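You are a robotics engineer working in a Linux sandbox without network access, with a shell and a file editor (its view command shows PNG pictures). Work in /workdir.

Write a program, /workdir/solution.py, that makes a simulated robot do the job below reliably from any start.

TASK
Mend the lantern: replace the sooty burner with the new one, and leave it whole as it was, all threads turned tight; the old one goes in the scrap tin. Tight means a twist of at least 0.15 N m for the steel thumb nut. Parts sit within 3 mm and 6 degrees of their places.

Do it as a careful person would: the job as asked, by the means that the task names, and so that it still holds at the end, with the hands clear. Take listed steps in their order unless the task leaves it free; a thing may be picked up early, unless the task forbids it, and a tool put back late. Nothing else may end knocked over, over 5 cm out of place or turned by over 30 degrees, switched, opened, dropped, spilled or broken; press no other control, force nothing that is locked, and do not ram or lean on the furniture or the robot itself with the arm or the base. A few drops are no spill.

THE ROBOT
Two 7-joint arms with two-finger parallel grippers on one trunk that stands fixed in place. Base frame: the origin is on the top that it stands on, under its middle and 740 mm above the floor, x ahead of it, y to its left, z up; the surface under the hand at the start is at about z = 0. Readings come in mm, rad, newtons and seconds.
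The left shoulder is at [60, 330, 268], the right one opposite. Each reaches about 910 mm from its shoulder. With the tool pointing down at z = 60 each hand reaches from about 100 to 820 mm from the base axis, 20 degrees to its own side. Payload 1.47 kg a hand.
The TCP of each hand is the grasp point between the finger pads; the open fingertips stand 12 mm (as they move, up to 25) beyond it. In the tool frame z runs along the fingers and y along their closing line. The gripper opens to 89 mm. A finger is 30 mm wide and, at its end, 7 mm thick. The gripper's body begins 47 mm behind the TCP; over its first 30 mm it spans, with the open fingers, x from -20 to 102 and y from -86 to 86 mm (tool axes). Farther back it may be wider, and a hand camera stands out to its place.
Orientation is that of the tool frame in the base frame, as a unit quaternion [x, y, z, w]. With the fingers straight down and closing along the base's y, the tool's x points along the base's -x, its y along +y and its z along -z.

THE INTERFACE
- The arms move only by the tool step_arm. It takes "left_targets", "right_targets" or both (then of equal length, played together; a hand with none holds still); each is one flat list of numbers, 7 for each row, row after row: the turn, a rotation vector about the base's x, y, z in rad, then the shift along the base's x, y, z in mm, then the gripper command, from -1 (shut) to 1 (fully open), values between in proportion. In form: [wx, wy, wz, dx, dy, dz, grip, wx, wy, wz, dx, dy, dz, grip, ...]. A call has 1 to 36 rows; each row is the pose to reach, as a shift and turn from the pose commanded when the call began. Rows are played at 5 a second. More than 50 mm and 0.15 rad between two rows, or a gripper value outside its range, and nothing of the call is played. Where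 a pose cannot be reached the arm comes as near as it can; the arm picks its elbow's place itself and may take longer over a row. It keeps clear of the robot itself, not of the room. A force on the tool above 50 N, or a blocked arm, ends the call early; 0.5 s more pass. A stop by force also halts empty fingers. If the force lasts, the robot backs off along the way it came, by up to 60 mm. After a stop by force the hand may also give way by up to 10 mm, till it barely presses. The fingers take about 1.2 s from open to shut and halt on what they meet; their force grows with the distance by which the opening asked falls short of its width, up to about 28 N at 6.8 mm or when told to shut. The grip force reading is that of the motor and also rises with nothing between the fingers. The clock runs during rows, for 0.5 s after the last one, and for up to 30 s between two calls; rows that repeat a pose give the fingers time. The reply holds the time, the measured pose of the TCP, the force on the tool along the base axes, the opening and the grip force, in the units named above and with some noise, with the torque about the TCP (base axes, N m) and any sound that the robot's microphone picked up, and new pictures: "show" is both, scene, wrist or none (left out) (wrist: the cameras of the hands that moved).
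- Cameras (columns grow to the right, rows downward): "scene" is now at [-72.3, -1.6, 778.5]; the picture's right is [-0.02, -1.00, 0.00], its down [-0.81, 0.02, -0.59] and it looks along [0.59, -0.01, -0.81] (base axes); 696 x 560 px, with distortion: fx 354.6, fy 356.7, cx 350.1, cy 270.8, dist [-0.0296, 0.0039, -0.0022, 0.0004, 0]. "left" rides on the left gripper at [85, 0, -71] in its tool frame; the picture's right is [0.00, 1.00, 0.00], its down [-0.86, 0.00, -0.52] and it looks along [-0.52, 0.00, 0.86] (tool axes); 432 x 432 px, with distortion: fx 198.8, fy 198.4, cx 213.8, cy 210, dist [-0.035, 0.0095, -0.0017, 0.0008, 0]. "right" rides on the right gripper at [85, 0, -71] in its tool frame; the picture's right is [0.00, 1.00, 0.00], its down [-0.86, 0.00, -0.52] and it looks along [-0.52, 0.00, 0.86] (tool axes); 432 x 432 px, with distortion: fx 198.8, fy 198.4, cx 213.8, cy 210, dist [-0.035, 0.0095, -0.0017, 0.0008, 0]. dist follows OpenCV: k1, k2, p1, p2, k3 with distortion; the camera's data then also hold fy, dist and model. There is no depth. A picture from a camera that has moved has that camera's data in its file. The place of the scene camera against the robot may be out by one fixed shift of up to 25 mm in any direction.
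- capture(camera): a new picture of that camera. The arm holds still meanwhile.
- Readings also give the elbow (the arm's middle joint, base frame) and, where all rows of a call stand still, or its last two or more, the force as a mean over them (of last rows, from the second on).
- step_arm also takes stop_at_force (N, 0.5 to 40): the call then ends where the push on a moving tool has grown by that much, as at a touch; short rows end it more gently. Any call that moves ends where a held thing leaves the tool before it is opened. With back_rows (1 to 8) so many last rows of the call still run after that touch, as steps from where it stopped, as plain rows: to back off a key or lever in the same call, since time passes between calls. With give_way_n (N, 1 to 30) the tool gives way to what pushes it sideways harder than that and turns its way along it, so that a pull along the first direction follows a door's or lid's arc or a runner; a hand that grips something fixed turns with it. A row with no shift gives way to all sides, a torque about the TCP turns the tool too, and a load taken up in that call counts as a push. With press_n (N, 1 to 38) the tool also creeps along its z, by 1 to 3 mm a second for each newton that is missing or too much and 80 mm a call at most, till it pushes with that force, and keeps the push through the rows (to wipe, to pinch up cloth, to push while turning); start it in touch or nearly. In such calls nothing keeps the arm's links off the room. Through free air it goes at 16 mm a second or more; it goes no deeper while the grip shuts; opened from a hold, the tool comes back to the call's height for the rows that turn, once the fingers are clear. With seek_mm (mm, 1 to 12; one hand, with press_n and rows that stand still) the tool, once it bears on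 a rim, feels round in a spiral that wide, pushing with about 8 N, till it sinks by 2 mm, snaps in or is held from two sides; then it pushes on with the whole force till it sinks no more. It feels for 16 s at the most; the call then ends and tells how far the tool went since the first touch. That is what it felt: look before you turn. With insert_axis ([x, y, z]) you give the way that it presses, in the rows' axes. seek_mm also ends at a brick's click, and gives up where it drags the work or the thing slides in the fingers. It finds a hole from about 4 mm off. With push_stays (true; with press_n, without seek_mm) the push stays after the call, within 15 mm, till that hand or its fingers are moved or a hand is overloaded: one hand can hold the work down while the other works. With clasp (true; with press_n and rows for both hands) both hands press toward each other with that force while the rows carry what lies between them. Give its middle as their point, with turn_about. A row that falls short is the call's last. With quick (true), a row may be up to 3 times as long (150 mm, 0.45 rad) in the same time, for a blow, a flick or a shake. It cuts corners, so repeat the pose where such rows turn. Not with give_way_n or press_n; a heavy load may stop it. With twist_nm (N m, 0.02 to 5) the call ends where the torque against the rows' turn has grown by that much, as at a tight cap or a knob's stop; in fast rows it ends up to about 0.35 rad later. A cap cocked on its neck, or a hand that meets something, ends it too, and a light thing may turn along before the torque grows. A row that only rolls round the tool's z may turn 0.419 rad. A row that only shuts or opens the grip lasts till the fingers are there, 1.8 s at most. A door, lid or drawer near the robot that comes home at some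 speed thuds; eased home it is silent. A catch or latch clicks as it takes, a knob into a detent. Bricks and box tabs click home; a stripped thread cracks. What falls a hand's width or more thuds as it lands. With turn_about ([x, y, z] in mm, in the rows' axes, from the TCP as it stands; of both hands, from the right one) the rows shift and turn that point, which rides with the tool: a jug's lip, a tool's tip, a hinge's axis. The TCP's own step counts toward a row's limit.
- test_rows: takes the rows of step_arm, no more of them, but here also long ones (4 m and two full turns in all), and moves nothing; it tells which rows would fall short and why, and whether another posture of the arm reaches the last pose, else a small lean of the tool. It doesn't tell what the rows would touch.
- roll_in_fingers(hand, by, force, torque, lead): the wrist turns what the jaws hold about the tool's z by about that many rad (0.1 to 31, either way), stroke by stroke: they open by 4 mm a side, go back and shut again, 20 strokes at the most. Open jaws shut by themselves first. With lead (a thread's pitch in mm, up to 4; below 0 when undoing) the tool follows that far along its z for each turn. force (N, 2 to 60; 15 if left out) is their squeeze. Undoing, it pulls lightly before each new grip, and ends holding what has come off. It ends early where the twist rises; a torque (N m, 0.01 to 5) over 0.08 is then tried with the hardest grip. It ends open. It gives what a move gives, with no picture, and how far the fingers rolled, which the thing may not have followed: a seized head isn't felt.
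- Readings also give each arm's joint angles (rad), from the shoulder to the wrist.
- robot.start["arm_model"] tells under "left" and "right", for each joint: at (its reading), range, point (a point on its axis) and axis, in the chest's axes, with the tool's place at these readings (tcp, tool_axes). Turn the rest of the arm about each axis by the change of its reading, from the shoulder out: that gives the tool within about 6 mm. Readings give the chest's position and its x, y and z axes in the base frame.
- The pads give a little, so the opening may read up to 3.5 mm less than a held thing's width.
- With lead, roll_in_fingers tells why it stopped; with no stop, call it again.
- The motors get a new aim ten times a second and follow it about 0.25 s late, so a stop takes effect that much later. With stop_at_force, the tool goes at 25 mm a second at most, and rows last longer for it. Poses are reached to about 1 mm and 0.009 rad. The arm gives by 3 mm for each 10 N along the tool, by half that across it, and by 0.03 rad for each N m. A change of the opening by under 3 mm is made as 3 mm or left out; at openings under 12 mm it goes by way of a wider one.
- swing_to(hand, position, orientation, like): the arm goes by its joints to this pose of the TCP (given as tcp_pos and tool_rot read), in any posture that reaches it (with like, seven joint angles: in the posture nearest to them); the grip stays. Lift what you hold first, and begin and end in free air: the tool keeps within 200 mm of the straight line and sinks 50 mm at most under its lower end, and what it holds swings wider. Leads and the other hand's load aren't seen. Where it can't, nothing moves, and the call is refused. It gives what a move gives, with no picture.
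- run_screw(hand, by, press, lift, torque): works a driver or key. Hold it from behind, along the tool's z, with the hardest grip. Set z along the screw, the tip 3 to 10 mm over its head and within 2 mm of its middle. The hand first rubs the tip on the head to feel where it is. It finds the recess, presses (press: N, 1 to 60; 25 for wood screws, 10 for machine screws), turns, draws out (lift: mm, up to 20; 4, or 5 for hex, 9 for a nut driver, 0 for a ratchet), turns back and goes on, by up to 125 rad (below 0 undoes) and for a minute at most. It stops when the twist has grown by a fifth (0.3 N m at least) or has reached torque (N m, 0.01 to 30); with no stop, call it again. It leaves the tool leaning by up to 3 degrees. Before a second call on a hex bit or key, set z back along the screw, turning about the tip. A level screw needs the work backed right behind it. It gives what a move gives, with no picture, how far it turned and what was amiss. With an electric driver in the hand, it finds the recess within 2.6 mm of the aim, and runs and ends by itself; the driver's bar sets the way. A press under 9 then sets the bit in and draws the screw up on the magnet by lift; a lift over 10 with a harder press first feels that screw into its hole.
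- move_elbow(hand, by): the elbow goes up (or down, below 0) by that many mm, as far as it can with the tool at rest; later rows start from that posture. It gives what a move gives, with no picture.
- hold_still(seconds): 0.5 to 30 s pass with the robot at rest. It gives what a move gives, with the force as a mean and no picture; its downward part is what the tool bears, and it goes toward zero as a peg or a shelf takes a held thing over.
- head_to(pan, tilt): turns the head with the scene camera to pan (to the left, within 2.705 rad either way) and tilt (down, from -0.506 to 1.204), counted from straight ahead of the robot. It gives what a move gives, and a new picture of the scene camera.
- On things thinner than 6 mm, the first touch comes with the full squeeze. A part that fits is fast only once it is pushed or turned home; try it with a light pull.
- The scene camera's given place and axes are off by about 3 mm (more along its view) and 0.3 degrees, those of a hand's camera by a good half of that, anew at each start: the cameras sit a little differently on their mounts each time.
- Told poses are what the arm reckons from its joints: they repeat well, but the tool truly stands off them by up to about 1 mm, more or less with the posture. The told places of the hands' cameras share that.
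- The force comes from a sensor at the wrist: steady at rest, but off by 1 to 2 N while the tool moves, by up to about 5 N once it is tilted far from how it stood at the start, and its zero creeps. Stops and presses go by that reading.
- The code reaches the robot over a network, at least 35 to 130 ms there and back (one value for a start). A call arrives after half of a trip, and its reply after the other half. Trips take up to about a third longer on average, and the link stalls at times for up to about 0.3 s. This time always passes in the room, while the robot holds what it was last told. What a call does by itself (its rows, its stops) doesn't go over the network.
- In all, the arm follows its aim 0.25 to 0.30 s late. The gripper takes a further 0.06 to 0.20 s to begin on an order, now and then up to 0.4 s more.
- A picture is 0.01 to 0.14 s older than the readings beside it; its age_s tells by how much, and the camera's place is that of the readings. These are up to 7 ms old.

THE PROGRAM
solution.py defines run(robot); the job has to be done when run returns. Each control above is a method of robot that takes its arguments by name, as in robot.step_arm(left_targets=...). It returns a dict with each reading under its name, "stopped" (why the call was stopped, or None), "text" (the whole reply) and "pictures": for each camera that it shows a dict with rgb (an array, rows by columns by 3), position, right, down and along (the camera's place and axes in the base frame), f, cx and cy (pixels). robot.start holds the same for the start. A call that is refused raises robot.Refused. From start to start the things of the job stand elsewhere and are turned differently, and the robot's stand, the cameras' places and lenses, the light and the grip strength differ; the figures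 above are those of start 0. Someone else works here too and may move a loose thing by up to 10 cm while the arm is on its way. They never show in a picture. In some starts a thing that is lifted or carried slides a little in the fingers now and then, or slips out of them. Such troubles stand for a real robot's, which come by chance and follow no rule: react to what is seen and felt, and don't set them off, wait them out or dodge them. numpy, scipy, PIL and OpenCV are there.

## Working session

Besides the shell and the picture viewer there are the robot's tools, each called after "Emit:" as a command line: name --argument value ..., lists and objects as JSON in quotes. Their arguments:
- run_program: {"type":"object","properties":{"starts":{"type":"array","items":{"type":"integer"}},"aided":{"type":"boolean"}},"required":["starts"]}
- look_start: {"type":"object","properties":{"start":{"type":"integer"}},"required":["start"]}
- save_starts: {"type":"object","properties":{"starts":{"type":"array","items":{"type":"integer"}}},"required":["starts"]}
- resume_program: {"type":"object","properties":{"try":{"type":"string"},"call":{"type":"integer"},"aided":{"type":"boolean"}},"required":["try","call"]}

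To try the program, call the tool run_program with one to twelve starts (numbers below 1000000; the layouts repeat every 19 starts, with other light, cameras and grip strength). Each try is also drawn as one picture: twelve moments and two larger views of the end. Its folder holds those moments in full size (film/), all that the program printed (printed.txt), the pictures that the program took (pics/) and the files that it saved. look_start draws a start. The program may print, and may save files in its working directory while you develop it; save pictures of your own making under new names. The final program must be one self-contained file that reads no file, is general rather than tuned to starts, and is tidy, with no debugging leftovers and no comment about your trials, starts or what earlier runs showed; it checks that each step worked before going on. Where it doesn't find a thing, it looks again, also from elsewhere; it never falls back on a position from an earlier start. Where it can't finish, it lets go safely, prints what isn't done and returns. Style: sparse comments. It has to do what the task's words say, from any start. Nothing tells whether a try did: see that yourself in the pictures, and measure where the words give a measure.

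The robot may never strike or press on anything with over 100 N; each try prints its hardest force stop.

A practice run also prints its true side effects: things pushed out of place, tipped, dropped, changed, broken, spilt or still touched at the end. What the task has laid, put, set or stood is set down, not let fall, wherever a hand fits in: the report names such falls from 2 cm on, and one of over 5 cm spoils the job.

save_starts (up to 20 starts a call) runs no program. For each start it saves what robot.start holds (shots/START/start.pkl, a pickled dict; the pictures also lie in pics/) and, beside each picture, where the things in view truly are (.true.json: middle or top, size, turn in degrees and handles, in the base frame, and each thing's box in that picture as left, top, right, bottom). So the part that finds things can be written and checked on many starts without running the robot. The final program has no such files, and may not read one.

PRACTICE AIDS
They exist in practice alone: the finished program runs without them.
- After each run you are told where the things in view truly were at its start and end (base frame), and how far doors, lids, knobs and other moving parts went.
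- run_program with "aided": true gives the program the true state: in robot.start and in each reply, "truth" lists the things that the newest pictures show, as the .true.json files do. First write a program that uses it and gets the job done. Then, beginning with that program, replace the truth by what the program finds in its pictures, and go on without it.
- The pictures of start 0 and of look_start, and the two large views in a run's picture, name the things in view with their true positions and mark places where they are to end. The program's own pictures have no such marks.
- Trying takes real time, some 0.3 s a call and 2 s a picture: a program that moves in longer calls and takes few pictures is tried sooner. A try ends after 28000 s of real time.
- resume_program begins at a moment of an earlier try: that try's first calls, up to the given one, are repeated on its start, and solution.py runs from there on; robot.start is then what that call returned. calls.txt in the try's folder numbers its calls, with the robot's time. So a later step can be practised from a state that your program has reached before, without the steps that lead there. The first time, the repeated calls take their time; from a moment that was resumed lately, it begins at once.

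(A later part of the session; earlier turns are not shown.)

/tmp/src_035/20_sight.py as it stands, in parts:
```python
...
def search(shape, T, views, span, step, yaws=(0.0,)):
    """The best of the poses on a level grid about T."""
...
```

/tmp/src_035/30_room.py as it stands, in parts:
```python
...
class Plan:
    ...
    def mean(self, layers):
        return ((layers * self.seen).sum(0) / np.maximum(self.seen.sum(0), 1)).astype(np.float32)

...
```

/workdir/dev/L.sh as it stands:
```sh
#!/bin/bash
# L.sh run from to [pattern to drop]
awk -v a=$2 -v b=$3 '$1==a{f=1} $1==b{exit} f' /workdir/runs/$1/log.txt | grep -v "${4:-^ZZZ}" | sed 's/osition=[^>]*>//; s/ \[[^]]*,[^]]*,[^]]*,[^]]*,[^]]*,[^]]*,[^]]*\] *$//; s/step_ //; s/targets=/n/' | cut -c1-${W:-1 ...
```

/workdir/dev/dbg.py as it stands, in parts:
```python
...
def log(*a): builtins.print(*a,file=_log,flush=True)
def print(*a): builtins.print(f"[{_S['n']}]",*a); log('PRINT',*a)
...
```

Emit:
run_program --starts '[380,381,382,383,384,385,386,387,388,389,390,391]'

```text
start 380: the program ran to its end; ended at 975 s after 512 calls; force stops 0; side effects: none; picture: runs/035_start380/film.png
truly, at the start (base frame, mm): lantern base middle [647.0, 75.0, 84.0], turned -151.0 degrees; new burner middle [400.0, -20.0, 21.0], turned 110.0 degrees; lantern globe middle [647.0, 75.0, 100.0], turned -151.0 degrees; lantern hood middle [647.0, 75.0, 178.0], turned -151.0 degrees; steel thumb nut middle [693.0, 100.0, 163.0], turned -151.0 degrees; steel thumb nut middle [602.0, 50.0, 163.0], turned -151.0 degrees; sooty burner middle [644.0, 81.0, 57.0], turned -151.0 degrees; lan scrap top [268.0, 45.0, 4.0], turned -172.0 degrees; scrap tin middle [268.0, 45.0, 14.0], turned -172.0 degrees
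truly, at the end (base frame, mm): lantern base middle [647.0, 76.0, 84.0], turned -155.0 degrees; new burner middle [644.0, 81.0, 57.0], turned -152.0 degrees; lantern globe middle [647.0, 76.0, 100.0], turned -155.0 degrees; lantern hood middle [647.0, 77.0, 178.0], turned -155.0 degrees; steel thumb nut middle [694.0, 98.0, 163.0], turned -142.0 degrees; steel thumb nut middle [600.0, 54.0, 163.0], turned -145.0 degrees; sooty burner middle [269.0, 46.0, 25.0], turned 97.0 degrees; lan scrap top [268.0, 45.0, 4.0], turned -172.0 degrees
[512] The lantern is mended.

start 381: the program ran to its end; ended at 1016 s after 544 calls; force stops 0; side effects: none; picture: runs/035_start381/film.png
truly, at the start (base frame, mm): lantern base middle [330.0, 72.0, 84.0], turned -134.0 degrees; new burner middle [128.0, 25.0, 21.0], turned -80.0 degrees; lantern globe middle [330.0, 72.0, 100.0], turned -134.0 degrees; lantern hood middle [330.0, 72.0, 178.0], turned -134.0 degrees; steel thumb nut middle [366.0, 110.0, 163.0], turned -134.0 degrees; steel thumb nut middle [294.0, 35.0, 163.0], turned -134.0 degrees; sooty burner middle [325.0, 77.0, 57.0], turned -134.0 degrees; lan scrap top [66.0, -136.0, 4.0], turned -148.0 degrees; lantern leaflet middle [608.0, 4.0, 133.0], turned -138.0 degrees
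truly, at the end (base frame, mm): lantern base middle [330.0, 74.0, 84.0], turned -134.0 degrees; new burner middle [325.0, 79.0, 57.0], turned -135.0 degrees; lantern globe middle [330.0, 74.0, 100.0], turned -133.0 degrees; lantern hood middle [329.0, 75.0, 178.0], turned -134.0 degrees; steel thumb nut middle [366.0, 112.0, 163.0], turned -121.0 degrees; steel thumb nut middle [294.0, 37.0, 163.0], turned -121.0 degrees; sooty burner middle [69.0, -136.0, 25.0], turned 76.0 degrees; lan scrap top [66.0, -136.0, 4.0], turned -148.0 degrees
[284] While trying to fit the new burner: the new burner is not where it was
[544] The lantern is mended.

start 382: the program ran to its end; ended at 1019 s after 549 calls; force stops 0; side effects: none; picture: runs/035_start382/film.png
truly, at the start (base frame, mm): lantern base middle [684.0, 32.0, 84.0], turned -131.0 degrees; new burner middle [445.0, -33.0, 21.0], turned -134.0 degrees; lantern globe middle [684.0, 32.0, 100.0], turned -131.0 degrees; lantern hood middle [684.0, 32.0, 178.0], turned -131.0 degrees; steel thumb nut middle [718.0, 72.0, 163.0], turned -131.0 degrees; steel thumb nut middle [650.0, -7.0, 163.0], turned -131.0 degrees; sooty burner middle [679.0, 36.0, 57.0], turned -131.0 degrees; lan scrap top [297.0, 103.0, 4.0], turned 149.0 degrees; scrap tin middle [297.0, 103.0, 14.0], turned 149.0 degrees
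truly, at the end (base frame, mm): lantern base middle [682.0, 30.0, 84.0], turned -131.0 degrees; new burner middle [678.0, 34.0, 57.0], turned -133.0 degrees; lantern globe middle [683.0, 30.0, 100.0], turned -131.0 degrees; lantern hood middle [683.0, 31.0, 178.0], turned -131.0 degrees; steel thumb nut middle [717.0, 69.0, 163.0], turned -121.0 degrees; steel thumb nut middle [648.0, -9.0, 163.0], turned -118.0 degrees; sooty burner middle [296.0, 103.0, 25.0], turned 149.0 degrees; lan scrap top [297.0, 103.0, 4.0], turned 149.0 degrees
[549] The lantern is mended.

start 383: the program ran to its end; ended at 1092 s after 575 calls; force stops 0; side effects: none; picture: runs/035_start383/film.png
truly, at the start (base frame, mm): lantern base middle [38.0, 187.0, 84.0], turned -101.0 degrees; new burner middle [212.0, 52.0, 21.0], turned 144.0 degrees; lantern globe middle [38.0, 187.0, 100.0], turned -101.0 degrees; lantern hood middle [38.0, 187.0, 178.0], turned -101.0 degrees; steel thumb nut middle [48.0, 238.0, 163.0], turned -101.0 degrees; steel thumb nut middle [28.0, 136.0, 163.0], turned -101.0 degrees; sooty burner middle [32.0, 189.0, 57.0], turned -101.0 degrees; lan scrap top [83.0, -143.0, 4.0], turned -105.0 degrees; lantern leaflet middle [350.0, 487.0, 133.0], turned -88.0 degrees
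truly, at the end (base frame, mm): lantern base middle [32.0, 184.0, 84.0], turned -100.0 degrees; new burner middle [26.0, 185.0, 57.0], turned -99.0 degrees; lantern globe middle [33.0, 184.0, 100.0], turned -100.0 degrees; lantern hood middle [32.0, 184.0, 178.0], turned -100.0 degrees; steel thumb nut middle [41.0, 235.0, 163.0], turned -89.0 degrees; steel thumb nut middle [23.0, 133.0, 163.0], turned -86.0 degrees; sooty burner middle [84.0, -142.0, 25.0], turned 165.0 degrees; lan scrap top [83.0, -143.0, 4.0], turned -105.0 degrees; lantern leaflet middle [350.0, 487.0, 133.0], turned -88.0 degrees
[296] While trying to fit the new burner: the new burner is not where it was
[575] The lantern is mended.

start 384: the program ran to its end; ended at 995 s after 559 calls; force stops 0; side effects: none; picture: runs/035_start384/film.png
truly, at the start (base frame, mm): lantern base middle [170.0, 116.0, 84.0], turned -90.0 degrees; new burner middle [132.0, -17.0, 21.0], turned -7.0 degrees; lantern globe middle [170.0, 116.0, 100.0], turned -90.0 degrees; lantern hood middle [170.0, 116.0, 178.0], turned -90.0 degrees; steel thumb nut middle [171.0, 168.0, 163.0], turned -90.0 degrees; steel thumb nut middle [170.0, 64.0, 163.0], turned -90.0 degrees; sooty burner middle [164.0, 116.0, 57.0], turned -90.0 degrees; lan scrap top [315.0, -247.0, 4.0], turned -98.0 degrees; lantern leaflet middle [514.0, 283.0, 133.0], turned -97.0 degrees
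truly, at the end (base frame, mm): lantern base middle [171.0, 119.0, 84.0], turned -94.0 degrees; new burner middle [164.0, 119.0, 57.0], turned -93.0 degrees; lantern globe middle [170.0, 119.0, 100.0], turned -95.0 degrees; lantern hood middle [170.0, 120.0, 178.0], turned -94.0 degrees; steel thumb nut middle [175.0, 171.0, 163.0], turned -83.0 degrees; steel thumb nut middle [167.0, 67.0, 163.0], turned -82.0 degrees; sooty burner middle [314.0, -246.0, 25.0], turned 172.0 degrees; lan scrap top [315.0, -247.0, 4.0], turned -98.0 degrees; lantern leaflet middle [514.0, 283.0, 133.0], turned -97.0 degrees; scrap tin middle [315.0, -247.0, 14.0], turned -98.0 degrees
[293] While trying to fit the globe: the globe is not where it was
[559] The lantern is mended.

start 385: the program ran to its end; ended at 1041 s after 542 calls; force stops 0; side effects: none; picture: runs/035_start385/film.png
truly, at the start (base frame, mm): lantern base middle [191.0, 173.0, 84.0], turned -104.0 degrees; new burner middle [373.0, -96.0, 21.0], turned 145.0 degrees; lantern globe middle [191.0, 173.0, 100.0], turned -104.0 degrees; lantern hood middle [191.0, 173.0, 178.0], turned -104.0 degrees; steel thumb nut middle [204.0, 224.0, 163.0], turned -104.0 degrees; steel thumb nut middle [179.0, 123.0, 163.0], turned -104.0 degrees; sooty burner middle [185.0, 175.0, 57.0], turned -104.0 degrees; lan scrap top [218.0, -68.0, 4.0], turned -69.0 degrees; lantern leaflet middle [525.0, 372.0, 133.0], turned -99.0 degrees; scrap tin middle [218.0, -68.0, 14.0], turned -69.0 degrees
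truly, at the end (base frame, mm): lantern base middle [197.0, 178.0, 84.0], turned -104.0 degrees; new burner middle [191.0, 180.0, 57.0], turned -105.0 degrees; lantern globe middle [198.0, 178.0, 100.0], turned -104.0 degrees; lantern hood middle [197.0, 179.0, 178.0], turned -104.0 degrees; steel thumb nut middle [210.0, 229.0, 163.0], turned -95.0 degrees; steel thumb nut middle [184.0, 128.0, 163.0], turned -94.0 degrees; sooty burner middle [218.0, -67.0, 25.0], turned -115.0 degrees; lan scrap top [218.0, -68.0, 4.0], turned -69.0 degrees; lantern leaflet middle [525.0, 372.0, 133.0], turned -99.0 degrees
[542] The lantern is mended.

start 386: the program ran to its end; ended at 1028 s after 544 calls; force stops 0; side effects: none; picture: runs/035_start386/film.png
truly, at the start (base frame, mm): lantern base middle [100.0, 151.0, 84.0], turned -124.0 degrees; new burner middle [386.0, -63.0, 21.0], turned 87.0 degrees; lantern globe middle [100.0, 151.0, 100.0], turned -124.0 degrees; lantern hood middle [100.0, 151.0, 178.0], turned -124.0 degrees; steel thumb nut middle [129.0, 194.0, 163.0], turned -124.0 degrees; steel thumb nut middle [71.0, 108.0, 163.0], turned -124.0 degrees; sooty burner middle [95.0, 155.0, 57.0], turned -124.0 degrees; lan scrap top [218.0, -80.0, 4.0], turned -67.0 degrees; lantern leaflet middle [447.0, 440.0, 133.0], turned -89.0 degrees; scrap tin middle [218.0, -80.0, 14.0], turned -67.0 degrees
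truly, at the end (base frame, mm): lantern base middle [102.0, 150.0, 84.0], turned -124.0 degrees; new burner middle [97.0, 153.0, 57.0], turned -124.0 degrees; lantern globe middle [103.0, 150.0, 100.0], turned -124.0 degrees; lantern hood middle [102.0, 150.0, 178.0], turned -124.0 degrees; steel thumb nut middle [131.0, 193.0, 163.0], turned -115.0 degrees; steel thumb nut middle [72.0, 107.0, 163.0], turned -114.0 degrees; sooty burner middle [218.0, -80.0, 25.0], turned -112.0 degrees; lan scrap top [218.0, -80.0, 4.0], turned -67.0 degrees; lantern leaflet middle [447.0, 440.0, 133.0], turned -89.0 degrees
[544] The lantern is mended.

start 387: the program ran to its end; ended at 1062 s after 545 calls; force stops 0; side effects: none; picture: runs/035_start387/film.png
truly, at the start (base frame, mm): lantern base middle [620.0, -7.0, 84.0], turned -158.0 degrees; new burner middle [569.0, 137.0, 21.0], turned 82.0 degrees; lantern globe middle [620.0, -7.0, 100.0], turned -158.0 degrees; lantern hood middle [620.0, -7.0, 178.0], turned -158.0 degrees; steel thumb nut middle [668.0, 13.0, 163.0], turned -158.0 degrees; steel thumb nut middle [572.0, -26.0, 163.0], turned -158.0 degrees; sooty burner middle [617.0, -1.0, 57.0], turned -158.0 degrees; lan scrap top [401.0, 13.0, 4.0], turned 12.0 degrees; scrap tin middle [401.0, 13.0, 14.0], turned 12.0 degrees
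truly, at the end (base frame, mm): lantern base middle [622.0, -9.0, 84.0], turned -158.0 degrees; new burner middle [620.0, -3.0, 57.0], turned -154.0 degrees; lantern globe middle [623.0, -9.0, 100.0], turned -158.0 degrees; lantern hood middle [623.0, -8.0, 178.0], turned -158.0 degrees; steel thumb nut middle [671.0, 11.0, 163.0], turned -146.0 degrees; steel thumb nut middle [574.0, -28.0, 163.0], turned -145.0 degrees; sooty burner middle [401.0, 14.0, 25.0], turned -168.0 degrees; lan scrap top [401.0, 13.0, 4.0], turned 12.0 degrees
[545] The lantern is mended.

start 388: the program ran to its end; ended at 1102 s after 592 calls; force stops 0; side effects: none; picture: runs/035_start388/film.png
truly, at the start (base frame, mm): lantern base middle [234.0, 402.0, 84.0], turned -111.0 degrees; new burner middle [222.0, 235.0, 21.0], turned -176.0 degrees; lantern globe middle [234.0, 402.0, 100.0], turned -111.0 degrees; lantern hood middle [234.0, 402.0, 178.0], turned -111.0 degrees; steel thumb nut middle [253.0, 450.0, 163.0], turned -111.0 degrees; steel thumb nut middle [215.0, 354.0, 163.0], turned -111.0 degrees; sooty burner middle [228.0, 404.0, 57.0], turned -111.0 degrees; lan scrap top [34.0, 141.0, 4.0], turned -146.0 degrees
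truly, at the end (base frame, mm): lantern base middle [228.0, 396.0, 84.0], turned -113.0 degrees; new burner middle [223.0, 399.0, 57.0], turned -113.0 degrees; lantern globe middle [229.0, 396.0, 100.0], turned -113.0 degrees; lantern hood middle [229.0, 396.0, 178.0], turned -113.0 degrees; steel thumb nut middle [248.0, 444.0, 163.0], turned -102.0 degrees; steel thumb nut middle [208.0, 348.0, 163.0], turned -56.0 degrees; sooty burner middle [33.0, 140.0, 25.0], turned 34.0 degrees; lan scrap top [34.0, 141.0, 4.0], turned -146.0 degrees; lantern leaflet middle [511.0, 419.0, 133.0], turned -87.0 degrees
[592] The lantern is mended.

start 389: the program ran to its end; ended at 1068 s after 544 calls; force stops 0; side effects: none; picture: runs/035_start389/film.png
truly, at the start (base frame, mm): lantern base middle [250.0, 345.0, 84.0], turned -43.0 degrees; new burner middle [232.0, 142.0, 21.0], turned 87.0 degrees; lantern globe middle [250.0, 345.0, 100.0], turned -43.0 degrees; lantern hood middle [250.0, 345.0, 178.0], turned -43.0 degrees; steel thumb nut middle [212.0, 381.0, 163.0], turned -43.0 degrees; steel thumb nut middle [288.0, 310.0, 163.0], turned -43.0 degrees; sooty burner middle [245.0, 341.0, 57.0], turned -43.0 degrees; lan scrap top [157.0, -8.0, 4.0], turned -147.0 degrees; lantern leaflet middle [552.0, 357.0, 133.0], turned -94.0 degrees
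truly, at the end (base frame, mm): lantern base middle [228.0, 340.0, 84.0], turned -43.0 degrees; new burner middle [224.0, 335.0, 57.0], turned -42.0 degrees; lantern globe middle [227.0, 340.0, 100.0], turned -38.0 degrees; lantern hood middle [226.0, 340.0, 178.0], turned -43.0 degrees; steel thumb nut middle [190.0, 375.0, 163.0], turned -33.0 degrees; steel thumb nut middle [266.0, 304.0, 163.0], turned -32.0 degrees; sooty burner middle [156.0, -9.0, 25.0], turned 34.0 degrees; lan scrap top [157.0, -8.0, 4.0], turned -147.0 degrees; lantern leaflet middle [552.0, 357.0, 133.0], turned -94.0 degrees
[544] The lantern is mended.

start 390: the program ran to its end; ended at 990 s after 540 calls; force stops 0; side effects: none; picture: runs/035_start390/film.png
truly, at the start (base frame, mm): lantern base middle [356.0, 72.0, 84.0], turned -168.0 degrees; new burner middle [215.0, 160.0, 21.0], turned 82.0 degrees; lantern globe middle [356.0, 72.0, 100.0], turned -168.0 degrees; lantern hood middle [356.0, 72.0, 178.0], turned -168.0 degrees; steel thumb nut middle [407.0, 82.0, 163.0], turned -168.0 degrees; steel thumb nut middle [305.0, 62.0, 163.0], turned -168.0 degrees; sooty burner middle [355.0, 78.0, 57.0], turned -168.0 degrees; lan scrap top [169.0, -47.0, 4.0], turned -113.0 degrees; scrap tin middle [169.0, -47.0, 14.0], turned -113.0 degrees; lantern leaflet middle [745.0, 191.0, 133.0], turned -129.0 degrees
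truly, at the end (base frame, mm): lantern base middle [354.0, 72.0, 84.0], turned -173.0 degrees; new burner middle [353.0, 79.0, 57.0], turned -171.0 degrees; lantern globe middle [354.0, 73.0, 100.0], turned -173.0 degrees; lantern hood middle [354.0, 72.0, 178.0], turned -173.0 degrees; steel thumb nut middle [406.0, 79.0, 163.0], turned -162.0 degrees; steel thumb nut middle [303.0, 65.0, 163.0], turned -154.0 degrees; sooty burner middle [167.0, -48.0, 25.0], turned 157.0 degrees; lan scrap top [169.0, -47.0, 4.0], turned -113.0 degrees; lantern leaflet middle [745.0, 191.0, 133.0], turned -129.0 degrees
[343] While trying to fit the first thumb nut: the first thumb nut slipped out of the fingers
[540] The lantern is mended.

start 391: the program ran to its end; ended at 1112 s after 598 calls; force stops 0; side effects: none; picture: runs/035_start391/film.png
truly, at the start (base frame, mm): lantern base middle [194.0, -78.0, 84.0], turned 58.0 degrees; new burner middle [-88.0, -97.0, 21.0], turned -164.0 degrees; lantern globe middle [194.0, -78.0, 100.0], turned 58.0 degrees; lantern hood middle [194.0, -78.0, 178.0], turned 58.0 degrees; steel thumb nut middle [167.0, -122.0, 163.0], turned 58.0 degrees; steel thumb nut middle [222.0, -34.0, 163.0], turned 58.0 degrees; sooty burner middle [200.0, -81.0, 57.0], turned 58.0 degrees; lan scrap top [89.0, 82.0, 4.0], turned 124.0 degrees; scrap tin middle [89.0, 82.0, 14.0], turned 124.0 degrees
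truly, at the end (base frame, mm): lantern base middle [197.0, -79.0, 84.0], turned 58.0 degrees; new burner middle [203.0, -82.0, 57.0], turned 58.0 degrees; lantern globe middle [198.0, -79.0, 100.0], turned 58.0 degrees; lantern hood middle [197.0, -79.0, 178.0], turned 58.0 degrees; steel thumb nut middle [170.0, -123.0, 163.0], turned 69.0 degrees; steel thumb nut middle [224.0, -34.0, 163.0], turned 69.0 degrees; sooty burner middle [89.0, 81.0, 25.0], turned 125.0 degrees; lan scrap top [89.0, 82.0, 4.0], turned 124.0 degrees
[304] While trying to fit the new burner: there is no free way for the right arm
[598] The lantern is mended.
```

```bash
cd /workdir; for d in runs/035_*; do echo "$d $(grep WRENCH $d/log.txt | awk '{printf "%s%s %.3f  ",$2,$5,$6}') heard: $(grep -h 'heard' $d/log.txt | sort | uniq -c | tr -s ' \n' ' ') $(tail -1 $d/log.txt)"; done; n=$(grep -n "WRENCH second thumb nut -1" runs/035_start388/log.txt | tail -1 | cut -d: -f1); sed -n "$((n-24)),$((n+8))p" runs/035_start388/log.txt | sed 's/step_ //; s/targets=/n/' | cut -c1-150
```

```text
runs/035_start380 first1 0.100  second1 0.110  first-1 0.270  second-1 0.210   heard:  END t 974.9 cpu 50
runs/035_start381 first1 0.100  second1 0.100  first-1 0.230  second-1 0.190   heard:  END t 1015.8 cpu 50
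runs/035_start382 first1 0.090  second1 0.080  first-1 0.190  second-1 0.240   heard:  END t 1018.5 cpu 58
runs/035_start383 first1 0.100  second1 0.110  first-1 0.180  second-1 0.200   heard:  END t 1091.7 cpu 65
runs/035_start384 first1 0.100  second1 0.100  first-1 0.020  first-1 0.200  second-1 0.030  second-1 0.030  second-1 0.220   heard:  END t 994.9 cpu 34
runs/035_start385 first1 0.110  second1 0.100  first-1 0.240  second-1 0.250   heard:  END t 1041.1 cpu 53
runs/035_start386 first1 0.110  second1 0.110  first-1 0.220  second-1 0.230   heard:  END t 1027.9 cpu 49
runs/035_start387 first1 0.110  second1 0.080  first-1 0.220  second-1 0.220   heard:  END t 1062.2 cpu 52
runs/035_start388 first1 0.080  second1 0.100  first-1 0.200  second-1 0.250   heard:  END t 1102.5 cpu 87
runs/035_start389 first1 0.100  second1 0.110  first-1 0.210  second-1 0.250   heard:  END t 1068.0 cpu 60
runs/035_start390 first1 0.110  second1 0.090  first-1 0.200  second-1 0.240   heard:  END t 990.2 cpu 63
runs/035_start391 first1 0.130  second1 0.110  first-1 0.190  second-1 0.240   heard:  END t 1111.9 cpu 69
545 1016.1 l n6 -> [124.1, 694.9, 186.4] y113.2 F [0.3, 1.0, 0.2] T 0.0 w 22.5  
546 1017.9 l n4 wist_nm=0.08 -> [124.0, 695.1, 186.2] y23.3 F [0.3, 0.8, 0.3] T 0.01 w 22.5  
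547 1020.7 l n6 -> [123.7, 695.0, 186.2] y113.2 F [1.2, 2.1, 0.6] T 0.0 w 22.5  
548 1022.1 l n4 wist_nm=0.08 -> [123.8, 695.1, 185.9] y23.2 F [0.6, 1.1, 0.4] T -0.03 w 22.5  
549 1025.1 l n6 -> [123.6, 695.2, 185.9] y113.0 F [0.7, 1.1, 0.5] T 0.01 w 22.5  
550 1026.5 l n4 wist_nm=0.08 -> [124.0, 695.2, 185.6] y22.8 F [0.6, 0.9, 0.4] T 0.01 w 22.5  
551 1029.3 l n6 -> [123.5, 694.8, 185.9] y113.4 F [0.8, 1.2, 0.5] T 0.0 w 22.5  
552 1035.3 l n27 wist_nm=0.08 -> [123.6, 694.9, 185.7] y23.3 F [0.2, 0.4, 3.0] T 0.0 w 21.9  
553 1038.3 l n6 -> [124.0, 695.2, 185.9] y113.4 F [0.7, 0.7, 1.8] T 0.0 w 22.5  
554 1044.4 l n27 wist_nm=0.08 -> [124.2, 695.2, 185.7] y23.3 F [0.6, 0.0, 3.0] T 0.02 w 22.5  
555 1047.4 l n6 -> [124.0, 695.1, 185.2] y113.4 F [1.0, 1.2, 0.4] T 0.0 w 22.5  
556 1053.7 l n27 wist_nm=0.08 -> [124.3, 695.1, 184.9] y23.5 F [0.6, 1.1, 0.8] T 0.01 w 22.5  stopped in row 27 (left hand): the torque grew by the am
557 1056.2 l n5 -> [123.8, 695.1, 185.7] y83.5 F [1.1, 0.1, 0.1] T 0.04 w 23.7  
558 1057.8 l n3 -> [123.7, 695.3, 185.9] y98.8 F [0.6, 0.9, 0.7] T 0.01 w 23.7  
559 1059.6 l n3 -> [123.7, 695.4, 186.0] y113.5 F [0.5, 1.1, 0.7] T 0.06 w 22.5  
560 1060.8 l n1 -> [123.6, 695.4, 185.9] y113.5 F [0.5, 0.9, 0.2] T -0.02 w 28.5  
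561 1062.2 hold_ l seconds=0.8 -> [123.7, 695.4, 186.0] y113.5 F [0.5, 1.0, 0.2] T -0.01 w 28.5  
562 1063.8 l n3 -> [123.7, 695.4, 186.0] y113.5 F [0.3, 0.9, 0.4] T -0.01 w 22.5  
563 1064.5 l n1 -> [123.7, 695.4, 186.0] y113.5 F [0.5, 1.0, 0.4] T -0.01 w 22.5  
564 1065.3 l n1 -> [123.7, 695.4, 185.9] y110.8 F [0.3, 0.1, 2.8] T 0.09 w 22.5  
565 1066.2 l n1 -> [123.8, 695.5, 185.9] y108.0 F [-0.4, -0.8, 4.3] T 0.15 w 22.5  
566 1067.0 l n1 -> [123.9, 695.6, 185.9] y105.1 F [1.1, -0.7, 4.6] T 0.17 w 22.5  
567 1067.8 l n1 -> [124.0, 696.0, 185.9] y102.2 F [0.0, -0.1, 4.1] T 0.24 w 22.5  
568 1068.6 l n1 -> [124.0, 696.0, 185.9] y98.9 F [1.5, 1.4, 3.9] T 0.24 w 22.5  
  WRENCH second thumb nut -1 0.25
569 1069.9 l n1 -> [123.5, 695.0, 183.8] y98.4 F [0.4, 1.0, 0.3] T 0.0 w 32.4  
570 1071.0 l n3 -> [123.8, 695.5, 203.8] y98.4 F [0.1, 1.1, 0.0] T -0.01 w 32.4  
571 1072.6 l n5 -> [123.5, 695.2, 255.8] y98.4 F [0.4, 0.9, 0.3] T -0.01 w 32.4  
572 capture {'camera': 'left'}
  CONFIRM lantern  (103.6 647.0 0.0 y-112.6 t0.0) q0.80[-0.3, 1.4, -0.0] 
  CONFIRM second thumb nut seated (124.5 694.7 156.0 y-112.4 t0.0) q0.88[-0.1, -0.8, -0.0] 
STEP stand the lantern where it stood call 572 t 1072.6 cpu 85
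573 1074.7 swing l like=[-1.29, -0.1, 0.0, 2.07, -0.15, 1.57, -0.34] osition=[122.49, 671.5, 249.43] -> [123.3, 671.5, 249.9] y52.4 F [0.8, 1.5, 0.4] 
```

View /workdir/runs/035_start388/film.png

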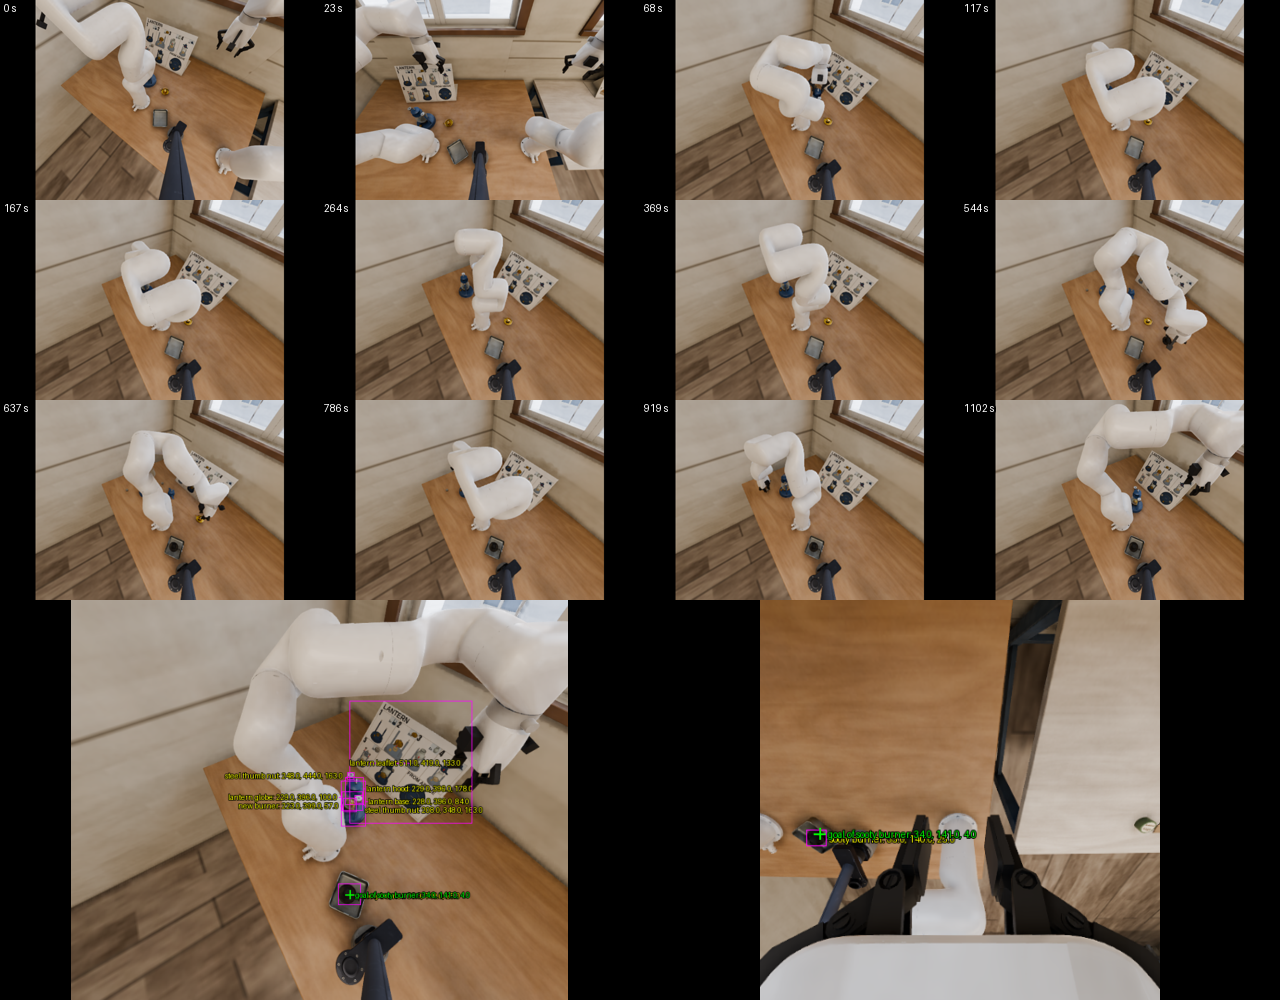

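```bash
cd /workdir; for r in 387 380 390; do echo "== $r"; awk '/STEP fit the new burner/{f=1} /STEP fit the globe/{exit} f' runs/035_start$r/log.txt | grep "CONFIRM\|GRIP\|t_force=3" | sed 's/step_ //; s/targets=/n/' | cut -c1-130; done; echo == 389; awk '/STEP stand the/{f=1} f' runs/035_start389/log.txt | sed 's/step_ //; s/targets=/n/; s/osition=[^>]*>//' | cut -c1-140 | head -30; grep -m3 "CONFIRM lantern\|FIND lantern" runs/035_start389/log.txt
```

```text
== 387
  CONFIRM new burner  (563.3 137.7 0.0 y81.8 t0.0) q0.85[-0.0, 0.1, 0.0] 
  GRIP new burner (380.9 -156.8 195.6 y-158.6 t0.2) q0.86[0.0, -0.7, 0.0] q0.86[0.1, -0.6, -0.2] 
  CONFIRM lantern  (379.5 -156.4 -0.0 y-157.1 t0.0) q0.88[-0.4, 0.0, 0.0] 
  GRIP new burner (379.2 -155.9 50.6 y-158.7 t0.2) q0.84[-0.9, -0.1, -0.0] q0.85[-0.3, -0.0, -0.7] 
  CONFIRM lantern  (378.9 -156.1 0.0 y-155.5 t0.0) q0.71[0.8, -1.2, 0.0] 
305 586.7 l n21 t_force=3 -> [379.0, -156.5, 85.1] y-8.4 F [-0.1, -0.4, 0.8] T 0.0 w 27.6  stopped in row 18 (left hand): the forc
  CONFIRM lantern  (379.6 -156.4 0.0 y-157.2 t0.0) q0.85[0.7, -0.3, 0.0] 
  CONFIRM new burner seated (379.7 -156.1 36.0 y-157.4 t0.0) q0.76[-0.4, 0.6, 0.0] 
== 380
  CONFIRM new burner  (393.1 -21.7 0.0 y109.4 t0.0) q0.87[-0.2, -0.2, 0.0] 
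  GRIP new burner (645.5 74.6 195.9 y-152.0 t0.2) q0.88[0.4, 1.3, -0.0] q0.87[0.1, 1.3, 0.5] 
  CONFIRM lantern  (645.8 74.3 0.0 y-150.5 t0.0) q0.88[-0.0, -0.1, 0.0] 
  GRIP new burner (644.5 74.6 50.7 y-151.9 t0.2) q0.85[-0.8, 0.2, 0.0] q0.85[-0.3, 0.2, -0.7] 
  CONFIRM lantern  (645.1 74.2 0.0 y-149.8 t0.0) q0.74[-0.7, -0.0, 0.0] 
285 544.3 l n21 t_force=3 -> [645.1, 74.1, 85.2] y-3.3 F [0.8, -0.1, 1.0] T -0.01 w 27.7  stopped in row 19 (left hand): the force
  CONFIRM lantern  (645.8 74.4 0.0 y-150.6 t0.0) q0.86[0.8, 0.2, 0.0] 
  CONFIRM new burner seated (644.7 74.1 36.0 y-150.5 t0.0) q0.86[-0.5, -0.4, -0.0] 
== 390
  CONFIRM new burner  (207.7 160.1 -0.0 y82.4 t0.0) q0.81[-0.7, 0.5, -0.0] 
  GRIP new burner (353.2 70.8 196.4 y-166.6 t0.1) q0.84[0.4, -0.8, 0.0] q0.83[0.4, -0.8, -0.3] 
  CONFIRM lantern  (354.4 70.7 0.0 y-166.8 t0.0) q0.87[-0.3, -0.2, -0.0] 
  GRIP new burner (353.8 70.5 50.3 y-166.4 t0.1) q0.85[0.0, 0.2, -0.0] q0.83[0.1, 0.1, -0.4] 
  CONFIRM lantern  (355.3 70.9 0.0 y-165.5 t0.0) q0.64[-0.6, 1.7, 0.0] 
281 517.5 r n21 t_force=3 -> [356.5, 70.1, 85.0] y158.8 F [-0.5, 0.6, 0.6] T 0.03 w 27.7  stopped in row 19 (right hand): the forc
  CONFIRM lantern  (354.1 71.1 0.0 y-166.6 t0.0) q0.84[0.2, 0.1, -0.0] 
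  CONFIRM new burner seated (354.8 70.4 36.0 y-166.5 t0.0) q0.81[0.7, -0.3, 0.0] 
== 389
STEP stand the lantern where it stood call 525 t 1032.3 cpu 58
526 1034.5 swing l like=[1.03, 0.3, 0.0, 1.57, -0.0, 1.27, 0.48]  [351.9, -152.8, 255.7] y-31.4 F [0.0, -0.8, -0.4] T -0.01 w 31.7 [1.011, 0
527 1035.4 l n1 -> [351.9, -152.7, 256.0] y-31.3 F [0.0, -0.3, -0.3] T -0.01 w 31.7  
528 1036.9 l n1 -> [351.9, -152.7, 256.0] y-31.3 F [0.0, -0.4, -0.4] T -0.01 w 60.5  
529 capture {'camera': 'left'}
  CONFIRM lantern  (351.8 -152.5 0.0 y-43.8 t0.0) q0.90[1.2, 0.0, 0.0] 
530 1038.2 l n1 -> [351.9, -152.6, 255.9] y-28.8 F [-0.2, -0.3, -0.1] T -0.01 w 60.5  
531 1041.7 l n13 t_force=4 -> [351.3, -152.8, 193.7] y-28.8 F [-0.7, -0.4, 0.4] T 0.0 w 60.5  
532 1043.7 l n1 -> [351.2, -152.9, 193.8] y-28.8 F [-0.4, -0.5, 0.4] T -0.01 w 51.7  
533 1045.4 l n5 -> [351.4, -152.7, 208.0] y-28.8 F [-0.4, -0.5, -9.9] T -0.01 w 51.7  
534 1048.3 l n11 -> [338.3, -25.0, 207.2] y-27.9 F [-0.5, -0.5, -9.5] T -0.01 w 51.7  
535 1051.2 l n11 -> [314.4, 100.2, 207.6] y-27.1 F [-0.1, -0.4, -9.5] T -0.01 w 51.7  
536 1054.2 l n11 -> [275.8, 221.1, 207.1] y-26.5 F [0.2, -0.5, -9.6] T -0.01 w 51.7  
537 1057.1 l n11 -> [227.3, 339.3, 207.3] y-25.7 F [-0.4, -0.4, -9.4] T -0.01 w 51.7  
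538 1058.1 l n1 -> [227.1, 338.9, 206.4] y-25.7 F [-0.3, -0.4, -9.7] T -0.01 w 51.7  
539 1061.1 l n10 t_force=6 -> [227.2, 339.5, 193.9] y-25.7 F [-0.6, -0.1, -8.8] T -0.01 w 51.7  stopped in row 10 (left hand): the force on 
540 1062.4 l n1 -> [227.3, 339.6, 194.1] y-25.7 F [-0.6, -0.3, 0.0] T -0.01 w 60.5  
541 1063.7 l n3 -> [227.0, 339.1, 213.6] y-25.7 F [-0.6, -0.8, -0.2] T -0.02 w 60.5  
542 1065.2 l n4 -> [226.7, 339.1, 256.2] y-25.7 F [-0.5, -0.4, -0.2] T -0.01 w 60.5  
543 capture {'camera': 'left'}
  CONFIRM lantern  (227.9 339.7 0.0 y-41.6 t0.0) q0.90[-0.1, -0.1, 0.0] 
STEP move the hands clear call 543 t 1065.2 cpu 59
544 1068.0 swing l like=[0.52, -0.77, 0.0, 2.21, 0.0, 1.7, 0.0]  [268.1, 209.9, 390.0] y-29.9 F [-0.4, -0.3, -0.1] T -0.01 w 60.5 [0.531, -0
PRINT The lantern is mended.
END t 1068.0 cpu 60
  FIND lantern True (250.7 345.8 0.0 y-43.6 t0.0) q0.92[0.7, -0.7, 0.0] 
  CONFIRM lantern  (250.4 345.2 0.0 y-43.0 t0.0) q0.79[-0.3, -0.5, 0.0] 
  CONFIRM lantern  (351.0 -154.0 0.0 y-43.1 t0.0) q0.81[0.6, -0.0, 0.0] 
```

```bash
cd /workdir && W=150 bash dev/L.sh 035_start391 286 322 | grep -v "n1 ->"; echo; n=$(grep -n "WRENCH first thumb nut -1" runs/035_start384/log.txt | head -1 | cut -d: -f1); sed -n "$((n-19)),$((n-12))p" runs/035_start384/log.txt | sed 's/step_ //; s/targets=/n/' | cut -c1-170
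```

```text
286 capture {'camera': 'right'}
  CONFIRM lantern  (309.2 91.2 0.0 y59.6 t0.0) q0.84[0.1, -0.1, 0.0] 
  CONFIRM sooty burner seated (310.2 91.7 36.0 y59.5 t0.0) q0.48[1.0, 0.5, 0.0] 
288 550.6 r n32 t_force=4 -> [310.3, 91.8, 84.5] y23.7 F [0.0, 0.4, 0.2] T -0.01 w 38.4  
290 554.1 r n7 t_force=4 -> [309.8, 91.6, 98.4] y23.7 F [0.0, 0.1, -0.6] T 0.0 w 27.6  
291 555.7 r n5 -> [310.1, 92.0, 118.9] y23.7 F [0.1, 0.5, -0.2] T -0.01 w 27.6  
292 557.3 r n5 -> [310.0, 91.6, 164.9] y23.7 F [0.0, 0.3, -0.5] T -0.01 w 27.6  
293 559.3 r n7 -> [309.8, 91.6, 244.8] y23.7 F [0.0, 0.4, -0.5] T -0.01 w 27.6  
294 561.0 swing r like=[1.52, -0.04, 0.0, 2.42, 0.0, 0.76, -0.02]  [82.2, 78.2, 121.1] y88.2 F [-0.1, 0.3, -0.5] T 0.0 w 27.6
296 capture {'camera': 'right'}
  GRIP sooty burner (82.6 77.3 72.3 y121.9 t0.2) q0.67[-0.5, 0.2, 0.0] q0.68[-0.6, 0.2, 0.2] 
  CONFIRM scrap tin  (87.4 80.8 0.0 y124.2 t0.0) q0.80[0.9, 0.9, 0.0] 
298 566.1 r n13 t_force=4 -> [83.6, 78.9, 60.6] y90.3 F [0.0, 0.5, -0.6] T 0.0 w 27.6  
299 568.1 r n11 t_force=2 -> [83.7, 79.3, 53.9] y90.3 F [-0.1, 0.3, 0.4] T 0.01 w 27.6  stopped in row 7 (right hand): the force on the tool changed b
301 570.3 r n3 -> [83.5, 78.8, 73.5] y90.3 F [0.2, 0.2, 0.3] T 0.0 w 37.6  
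302 571.6 r n3 -> [83.9, 79.1, 101.0] y90.3 F [0.2, 0.1, 0.0] T -0.01 w 37.6  
303 capture {'camera': 'right'}
  CONFIRM sooty burner  (84.0 77.6 4.0 y123.4 t0.0) q0.77[0.2, -0.3, -0.0] 
STEP fit the new burner call 303 t 571.6 cpu 40
  RESCUE new burner (-87.1 -103.5 0.0 y-164.1 t0.0) ('right', '(-87.1 -103.5 24.2 y-119.6 t180.0)', '(-180.0 -155.0 24.2 y-90.0 t180.0)', '(-180.0 -15
304 576.8 swing l like=[0.79, -0.51, 0.0, 2.05, 0.0, 1.6, 0.0]  [285.7, 103.5, 389.6] y-45.0 F [0.6, -0.4, -0.6] T 0.0 w 60.8
PRINT While trying to fit the new burner: there is no free way for the right arm
  RESCUE new burner (-87.1 -103.5 0.0 y-164.1 t0.0) ('left', '(-84.9 -107.2 26.6 y-59.6 t160.0)', '(138.0 -123.0 26.6 y-45.0 t160.0)', '(135.0 -120.0 
305 580.8 swing r like=[1.51, -0.21, 0.0, 1.8, 0.0, 1.55, 0.0]  [83.8, 79.1, 389.7] y86.6 F [-0.1, 0.2, 0.1] T -0.01 w 37.6
306 582.0 swing r like=[1.83, -0.11, 0.0, 1.7, 0.0, 1.55, 0.0]  [-54.4, 94.8, 390.2] y105.2 F [0.1, 0.3, 0.6] T -0.01 w 37.6
307 584.7 swing l like=[1.35, 0.45, 0.45, 1.96, 0.05, 1.03, 0.72]  [-76.0, -121.6, 71.7] y-59.7 F [0.3, -0.3, -0.6] T 0.0 w 60.8
310 capture {'camera': 'left'}
  CONFIRM new burner  (-86.9 -102.8 0.0 y-164.2 t0.0) q0.80[0.1, -0.7, 0.0] 
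312 591.0 l n10 t_force=4 -> [-84.3, -106.1, 26.3] y-59.7 F [0.2, -0.5, -0.5] T -0.01 w 68.8  
314 595.0 l n7 t_force=4 -> [-85.4, -106.8, 40.0] y-59.7 F [0.4, -0.4, -1.4] T -0.01 w 57.2  
315 596.0 l n2 -> [-85.3, -106.2, 44.8] y-59.7 F [0.4, -0.5, -1.3] T 0.0 w 57.2  
316 597.2 l n3 -> [-85.4, -106.2, 63.1] y-59.7 F [0.2, -0.4, -1.4] T -0.01 w 57.2  
317 608.0 swing l like=[1.32, 0.42, 0.0, 1.96, 0.2, 1.07, 0.41]  [138.8, -123.0, 62.1] y-45.0 F [-0.1, -0.5, -1.2] T -0.02 w 57.2
319 capture {'camera': 'left'}
  GRIP new burner (134.2 -119.6 35.8 y-148.3 t0.3) q0.65[-0.4, 0.1, 0.0] q0.70[0.0, 0.2, 0.3] 
320 610.8 l n6 t_force=4 -> [138.0, -122.8, 34.6] y-46.0 F [0.3, -0.5, -1.0] T 0.0 w 57.2  
321 612.9 l n11 t_force=2 -> [138.0, -123.3, 26.5] y-46.0 F [0.3, -0.5, -0.2] T -0.01 w 57.2  stopped in row 8 (left hand): the force on the tool chan

356 608.6 l n1 -> [170.4, 66.4, 200.5] y-41.5 F [0.1, 0.1, -0.5] T 0.0 w 21.8  
357 611.6 l n18 t_force=2 -> [170.4, 66.6, 191.6] y-41.5 F [0.2, -1.5, -2.6] T 0.0 w 21.8  stopped in row 12 (left hand): the force on the tool changed by as much as was 
358 613.7 l n3 -> [170.4, 66.5, 192.5] y-41.5 F [-0.1, 0.0, -0.2] T -0.01 w 21.8  
359 615.2 l n4 wist_nm=0.08 -> [170.0, 65.9, 192.5] y-106.1 F [0.0, -0.2, 0.3] T 0.01 w 21.8  stopped in row 4 (left hand): the torque grew by the amount asked; the comma
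360 617.7 l n4 -> [170.1, 66.2, 192.1] y-71.2 F [-1.3, -1.1, 0.1] T 0.01 w 23.7  
361 620.1 l n3 -> [170.3, 66.2, 191.7] y-56.7 F [-0.8, -0.8, -0.2] T 0.01 w 21.8  
362 621.9 l n3 -> [170.6, 66.3, 191.4] y-41.4 F [-0.1, -0.9, -0.2] T 0.01 w 23.7  
363 623.1 l n1 -> [170.5, 66.3, 191.4] y-41.4 F [0.0, 0.3, -0.5] T 0.0 w 28.9  
```

```bash
cd /workdir && cat > dev/y4.py <<'EOF'
import re,glob,numpy as np
rows=[]
for f in sorted(glob.glob('/workdir/runs/0[23][2479]_*/log.txt')):
    s=open(f).read()
    if 'STEP fit the globe' not in s or 'STEP fit the new' not in s: continue
    s=s[s.index('STEP fit the new'):s.index('STEP fit the globe')]
    L=[l for l in s.split('\n') if ('CONFIRM' in l or 'GRIP' in l) and 'err(' in l]
    k=[i for i,l in enumerate(L) if 'CONFIRM new burner  (' in l]
    if not k: continue
    L=L[k[-1]:]
    if len(L)<7: continue
    L=L[:3]+L[-4:]
    e=[int(re.search(r'err\(.* y(-?\d+)\)',l)[1]) for l in L]
    y=[float(re.search(r' y(-?[\d.]+) t',l)[1]) for l in L]
    true=(y[6]-e[6])-(y[5]-e[5])
    print(f.split('/')[-2],e,'final',round(true,1)); rows.append(e+[true])
r=np.array(rows); print('pick gripHi lanHi gripLo lanLo lanEnd seated final'); print(r.mean(0).round(2),r.std(0).round(2))
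EOF
python dev/y4.py
```

```text
027_start191 [0, -1, -1, -3, -1, 0, -2] final 2.2
027_start192 [0, 0, 0, 2, 1, 0, 0] final 0.1
027_start194 [0, 1, 0, 1, 0, 0, 1] final -1.1
027_start195 [0, 1, 0, 1, 0, 0, 1] final -1.1
027_start196 [0, 0, -1, -1, -2, -1, 1] final -1.6
027_start197 [-1, -2, 0, -2, -1, 0, -1] final 1.2
027_start199 [0, 0, -1, 0, 0, 0, -1] final 0.7
027_start200 [0, 0, 0, 0, 1, 0, -2] final 2.2
027_start202 [1, 1, 0, 0, 0, 0, 0] final -0.4
027_start203 [0, 0, 0, 1, 1, 0, 0] final -0.1
029_start228 [0, -1, 0, -5, -1, 0, -3] final 3.4
029_start230 [0, 1, 0, 2, -1, -1, 1] final -2.1
029_start231 [0, -1, 0, -1, 0, 0, -1] final 0.9
029_start235 [0, 0, 0, -2, 0, 0, -1] final 0.9
029_start236 [0, 0, 0, -1, 1, 0, -2] final 1.7
029_start237 [0, 1, 0, 0, -1, 0, 0] final 0.3
029_start239 [-1, -1, 0, 0, 1, 0, -1] final 0.9
029_start242 [0, 1, 0, 0, -1, 0, 0] final -0.3
029_start245 [0, 0, -1, -1, 1, 0, -3] final 2.7
029_start246 [0, -1, 0, -2, 1, 0, -2] final 2.0
032_start230 [0, 0, 0, 1, 0, 0, 1] final -1.4
032_start243 [-1, -1, 0, 1, 0, 0, 1] final -0.5
032_start244 [0, 1, 0, 1, -1, 0, 1] final -1.3
032_start248 [0, -1, 0, 0, 0, 0, 0] final 0.1
032_start250 [-1, 0, 0, 0, 0, 0, 0] final 0.0
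032_start251 [0, -1, 0, -2, 1, 0, -2] final 2.1
032_start253 [0, 0, 0, 0, -2, 0, 1] final -0.8
032_start254 [0, 1, 0, 0, 1, 0, 1] final -0.9
032_start258 [-1, 0, 0, 1, -2, 0, 1] final -1.5
032_start264 [0, 1, -1, 0, 0, -1, -1] final -0.2
034_start191 [0, 0, 0, -1, 0, 0, -1] final 0.7
034_start194 [-36, 20, 0, 20, 0, 0, 20] final -19.9
034_start200 [0, -1, 0, -1, 2, 0, -2] final 2.0
034_start228 [-1, -2, 0, -2, -1, 0, -1] final 0.9
034_start230 [0, 0, 0, 1, -1, -1, 1] final -2.0
034_start231 [-1, -1, 0, -2, 0, 0, -2] final 2.0
034_start235 [0, 2, 0, 3, 0, -1, 3] final -3.9
034_start243 [-5, -4, 0, 1, 0, 0, 1] final -0.8
034_start244 [-1, -1, 0, 1, -2, 0, 2] final -2.1
pick gripHi lanHi gripLo lanLo lanEnd seated final
[-1.23  0.31 -0.13  0.28 -0.15 -0.13  0.23 -0.38] [5.71 3.38 0.33 3.54 0.98 0.33 3.5  3.53]
```

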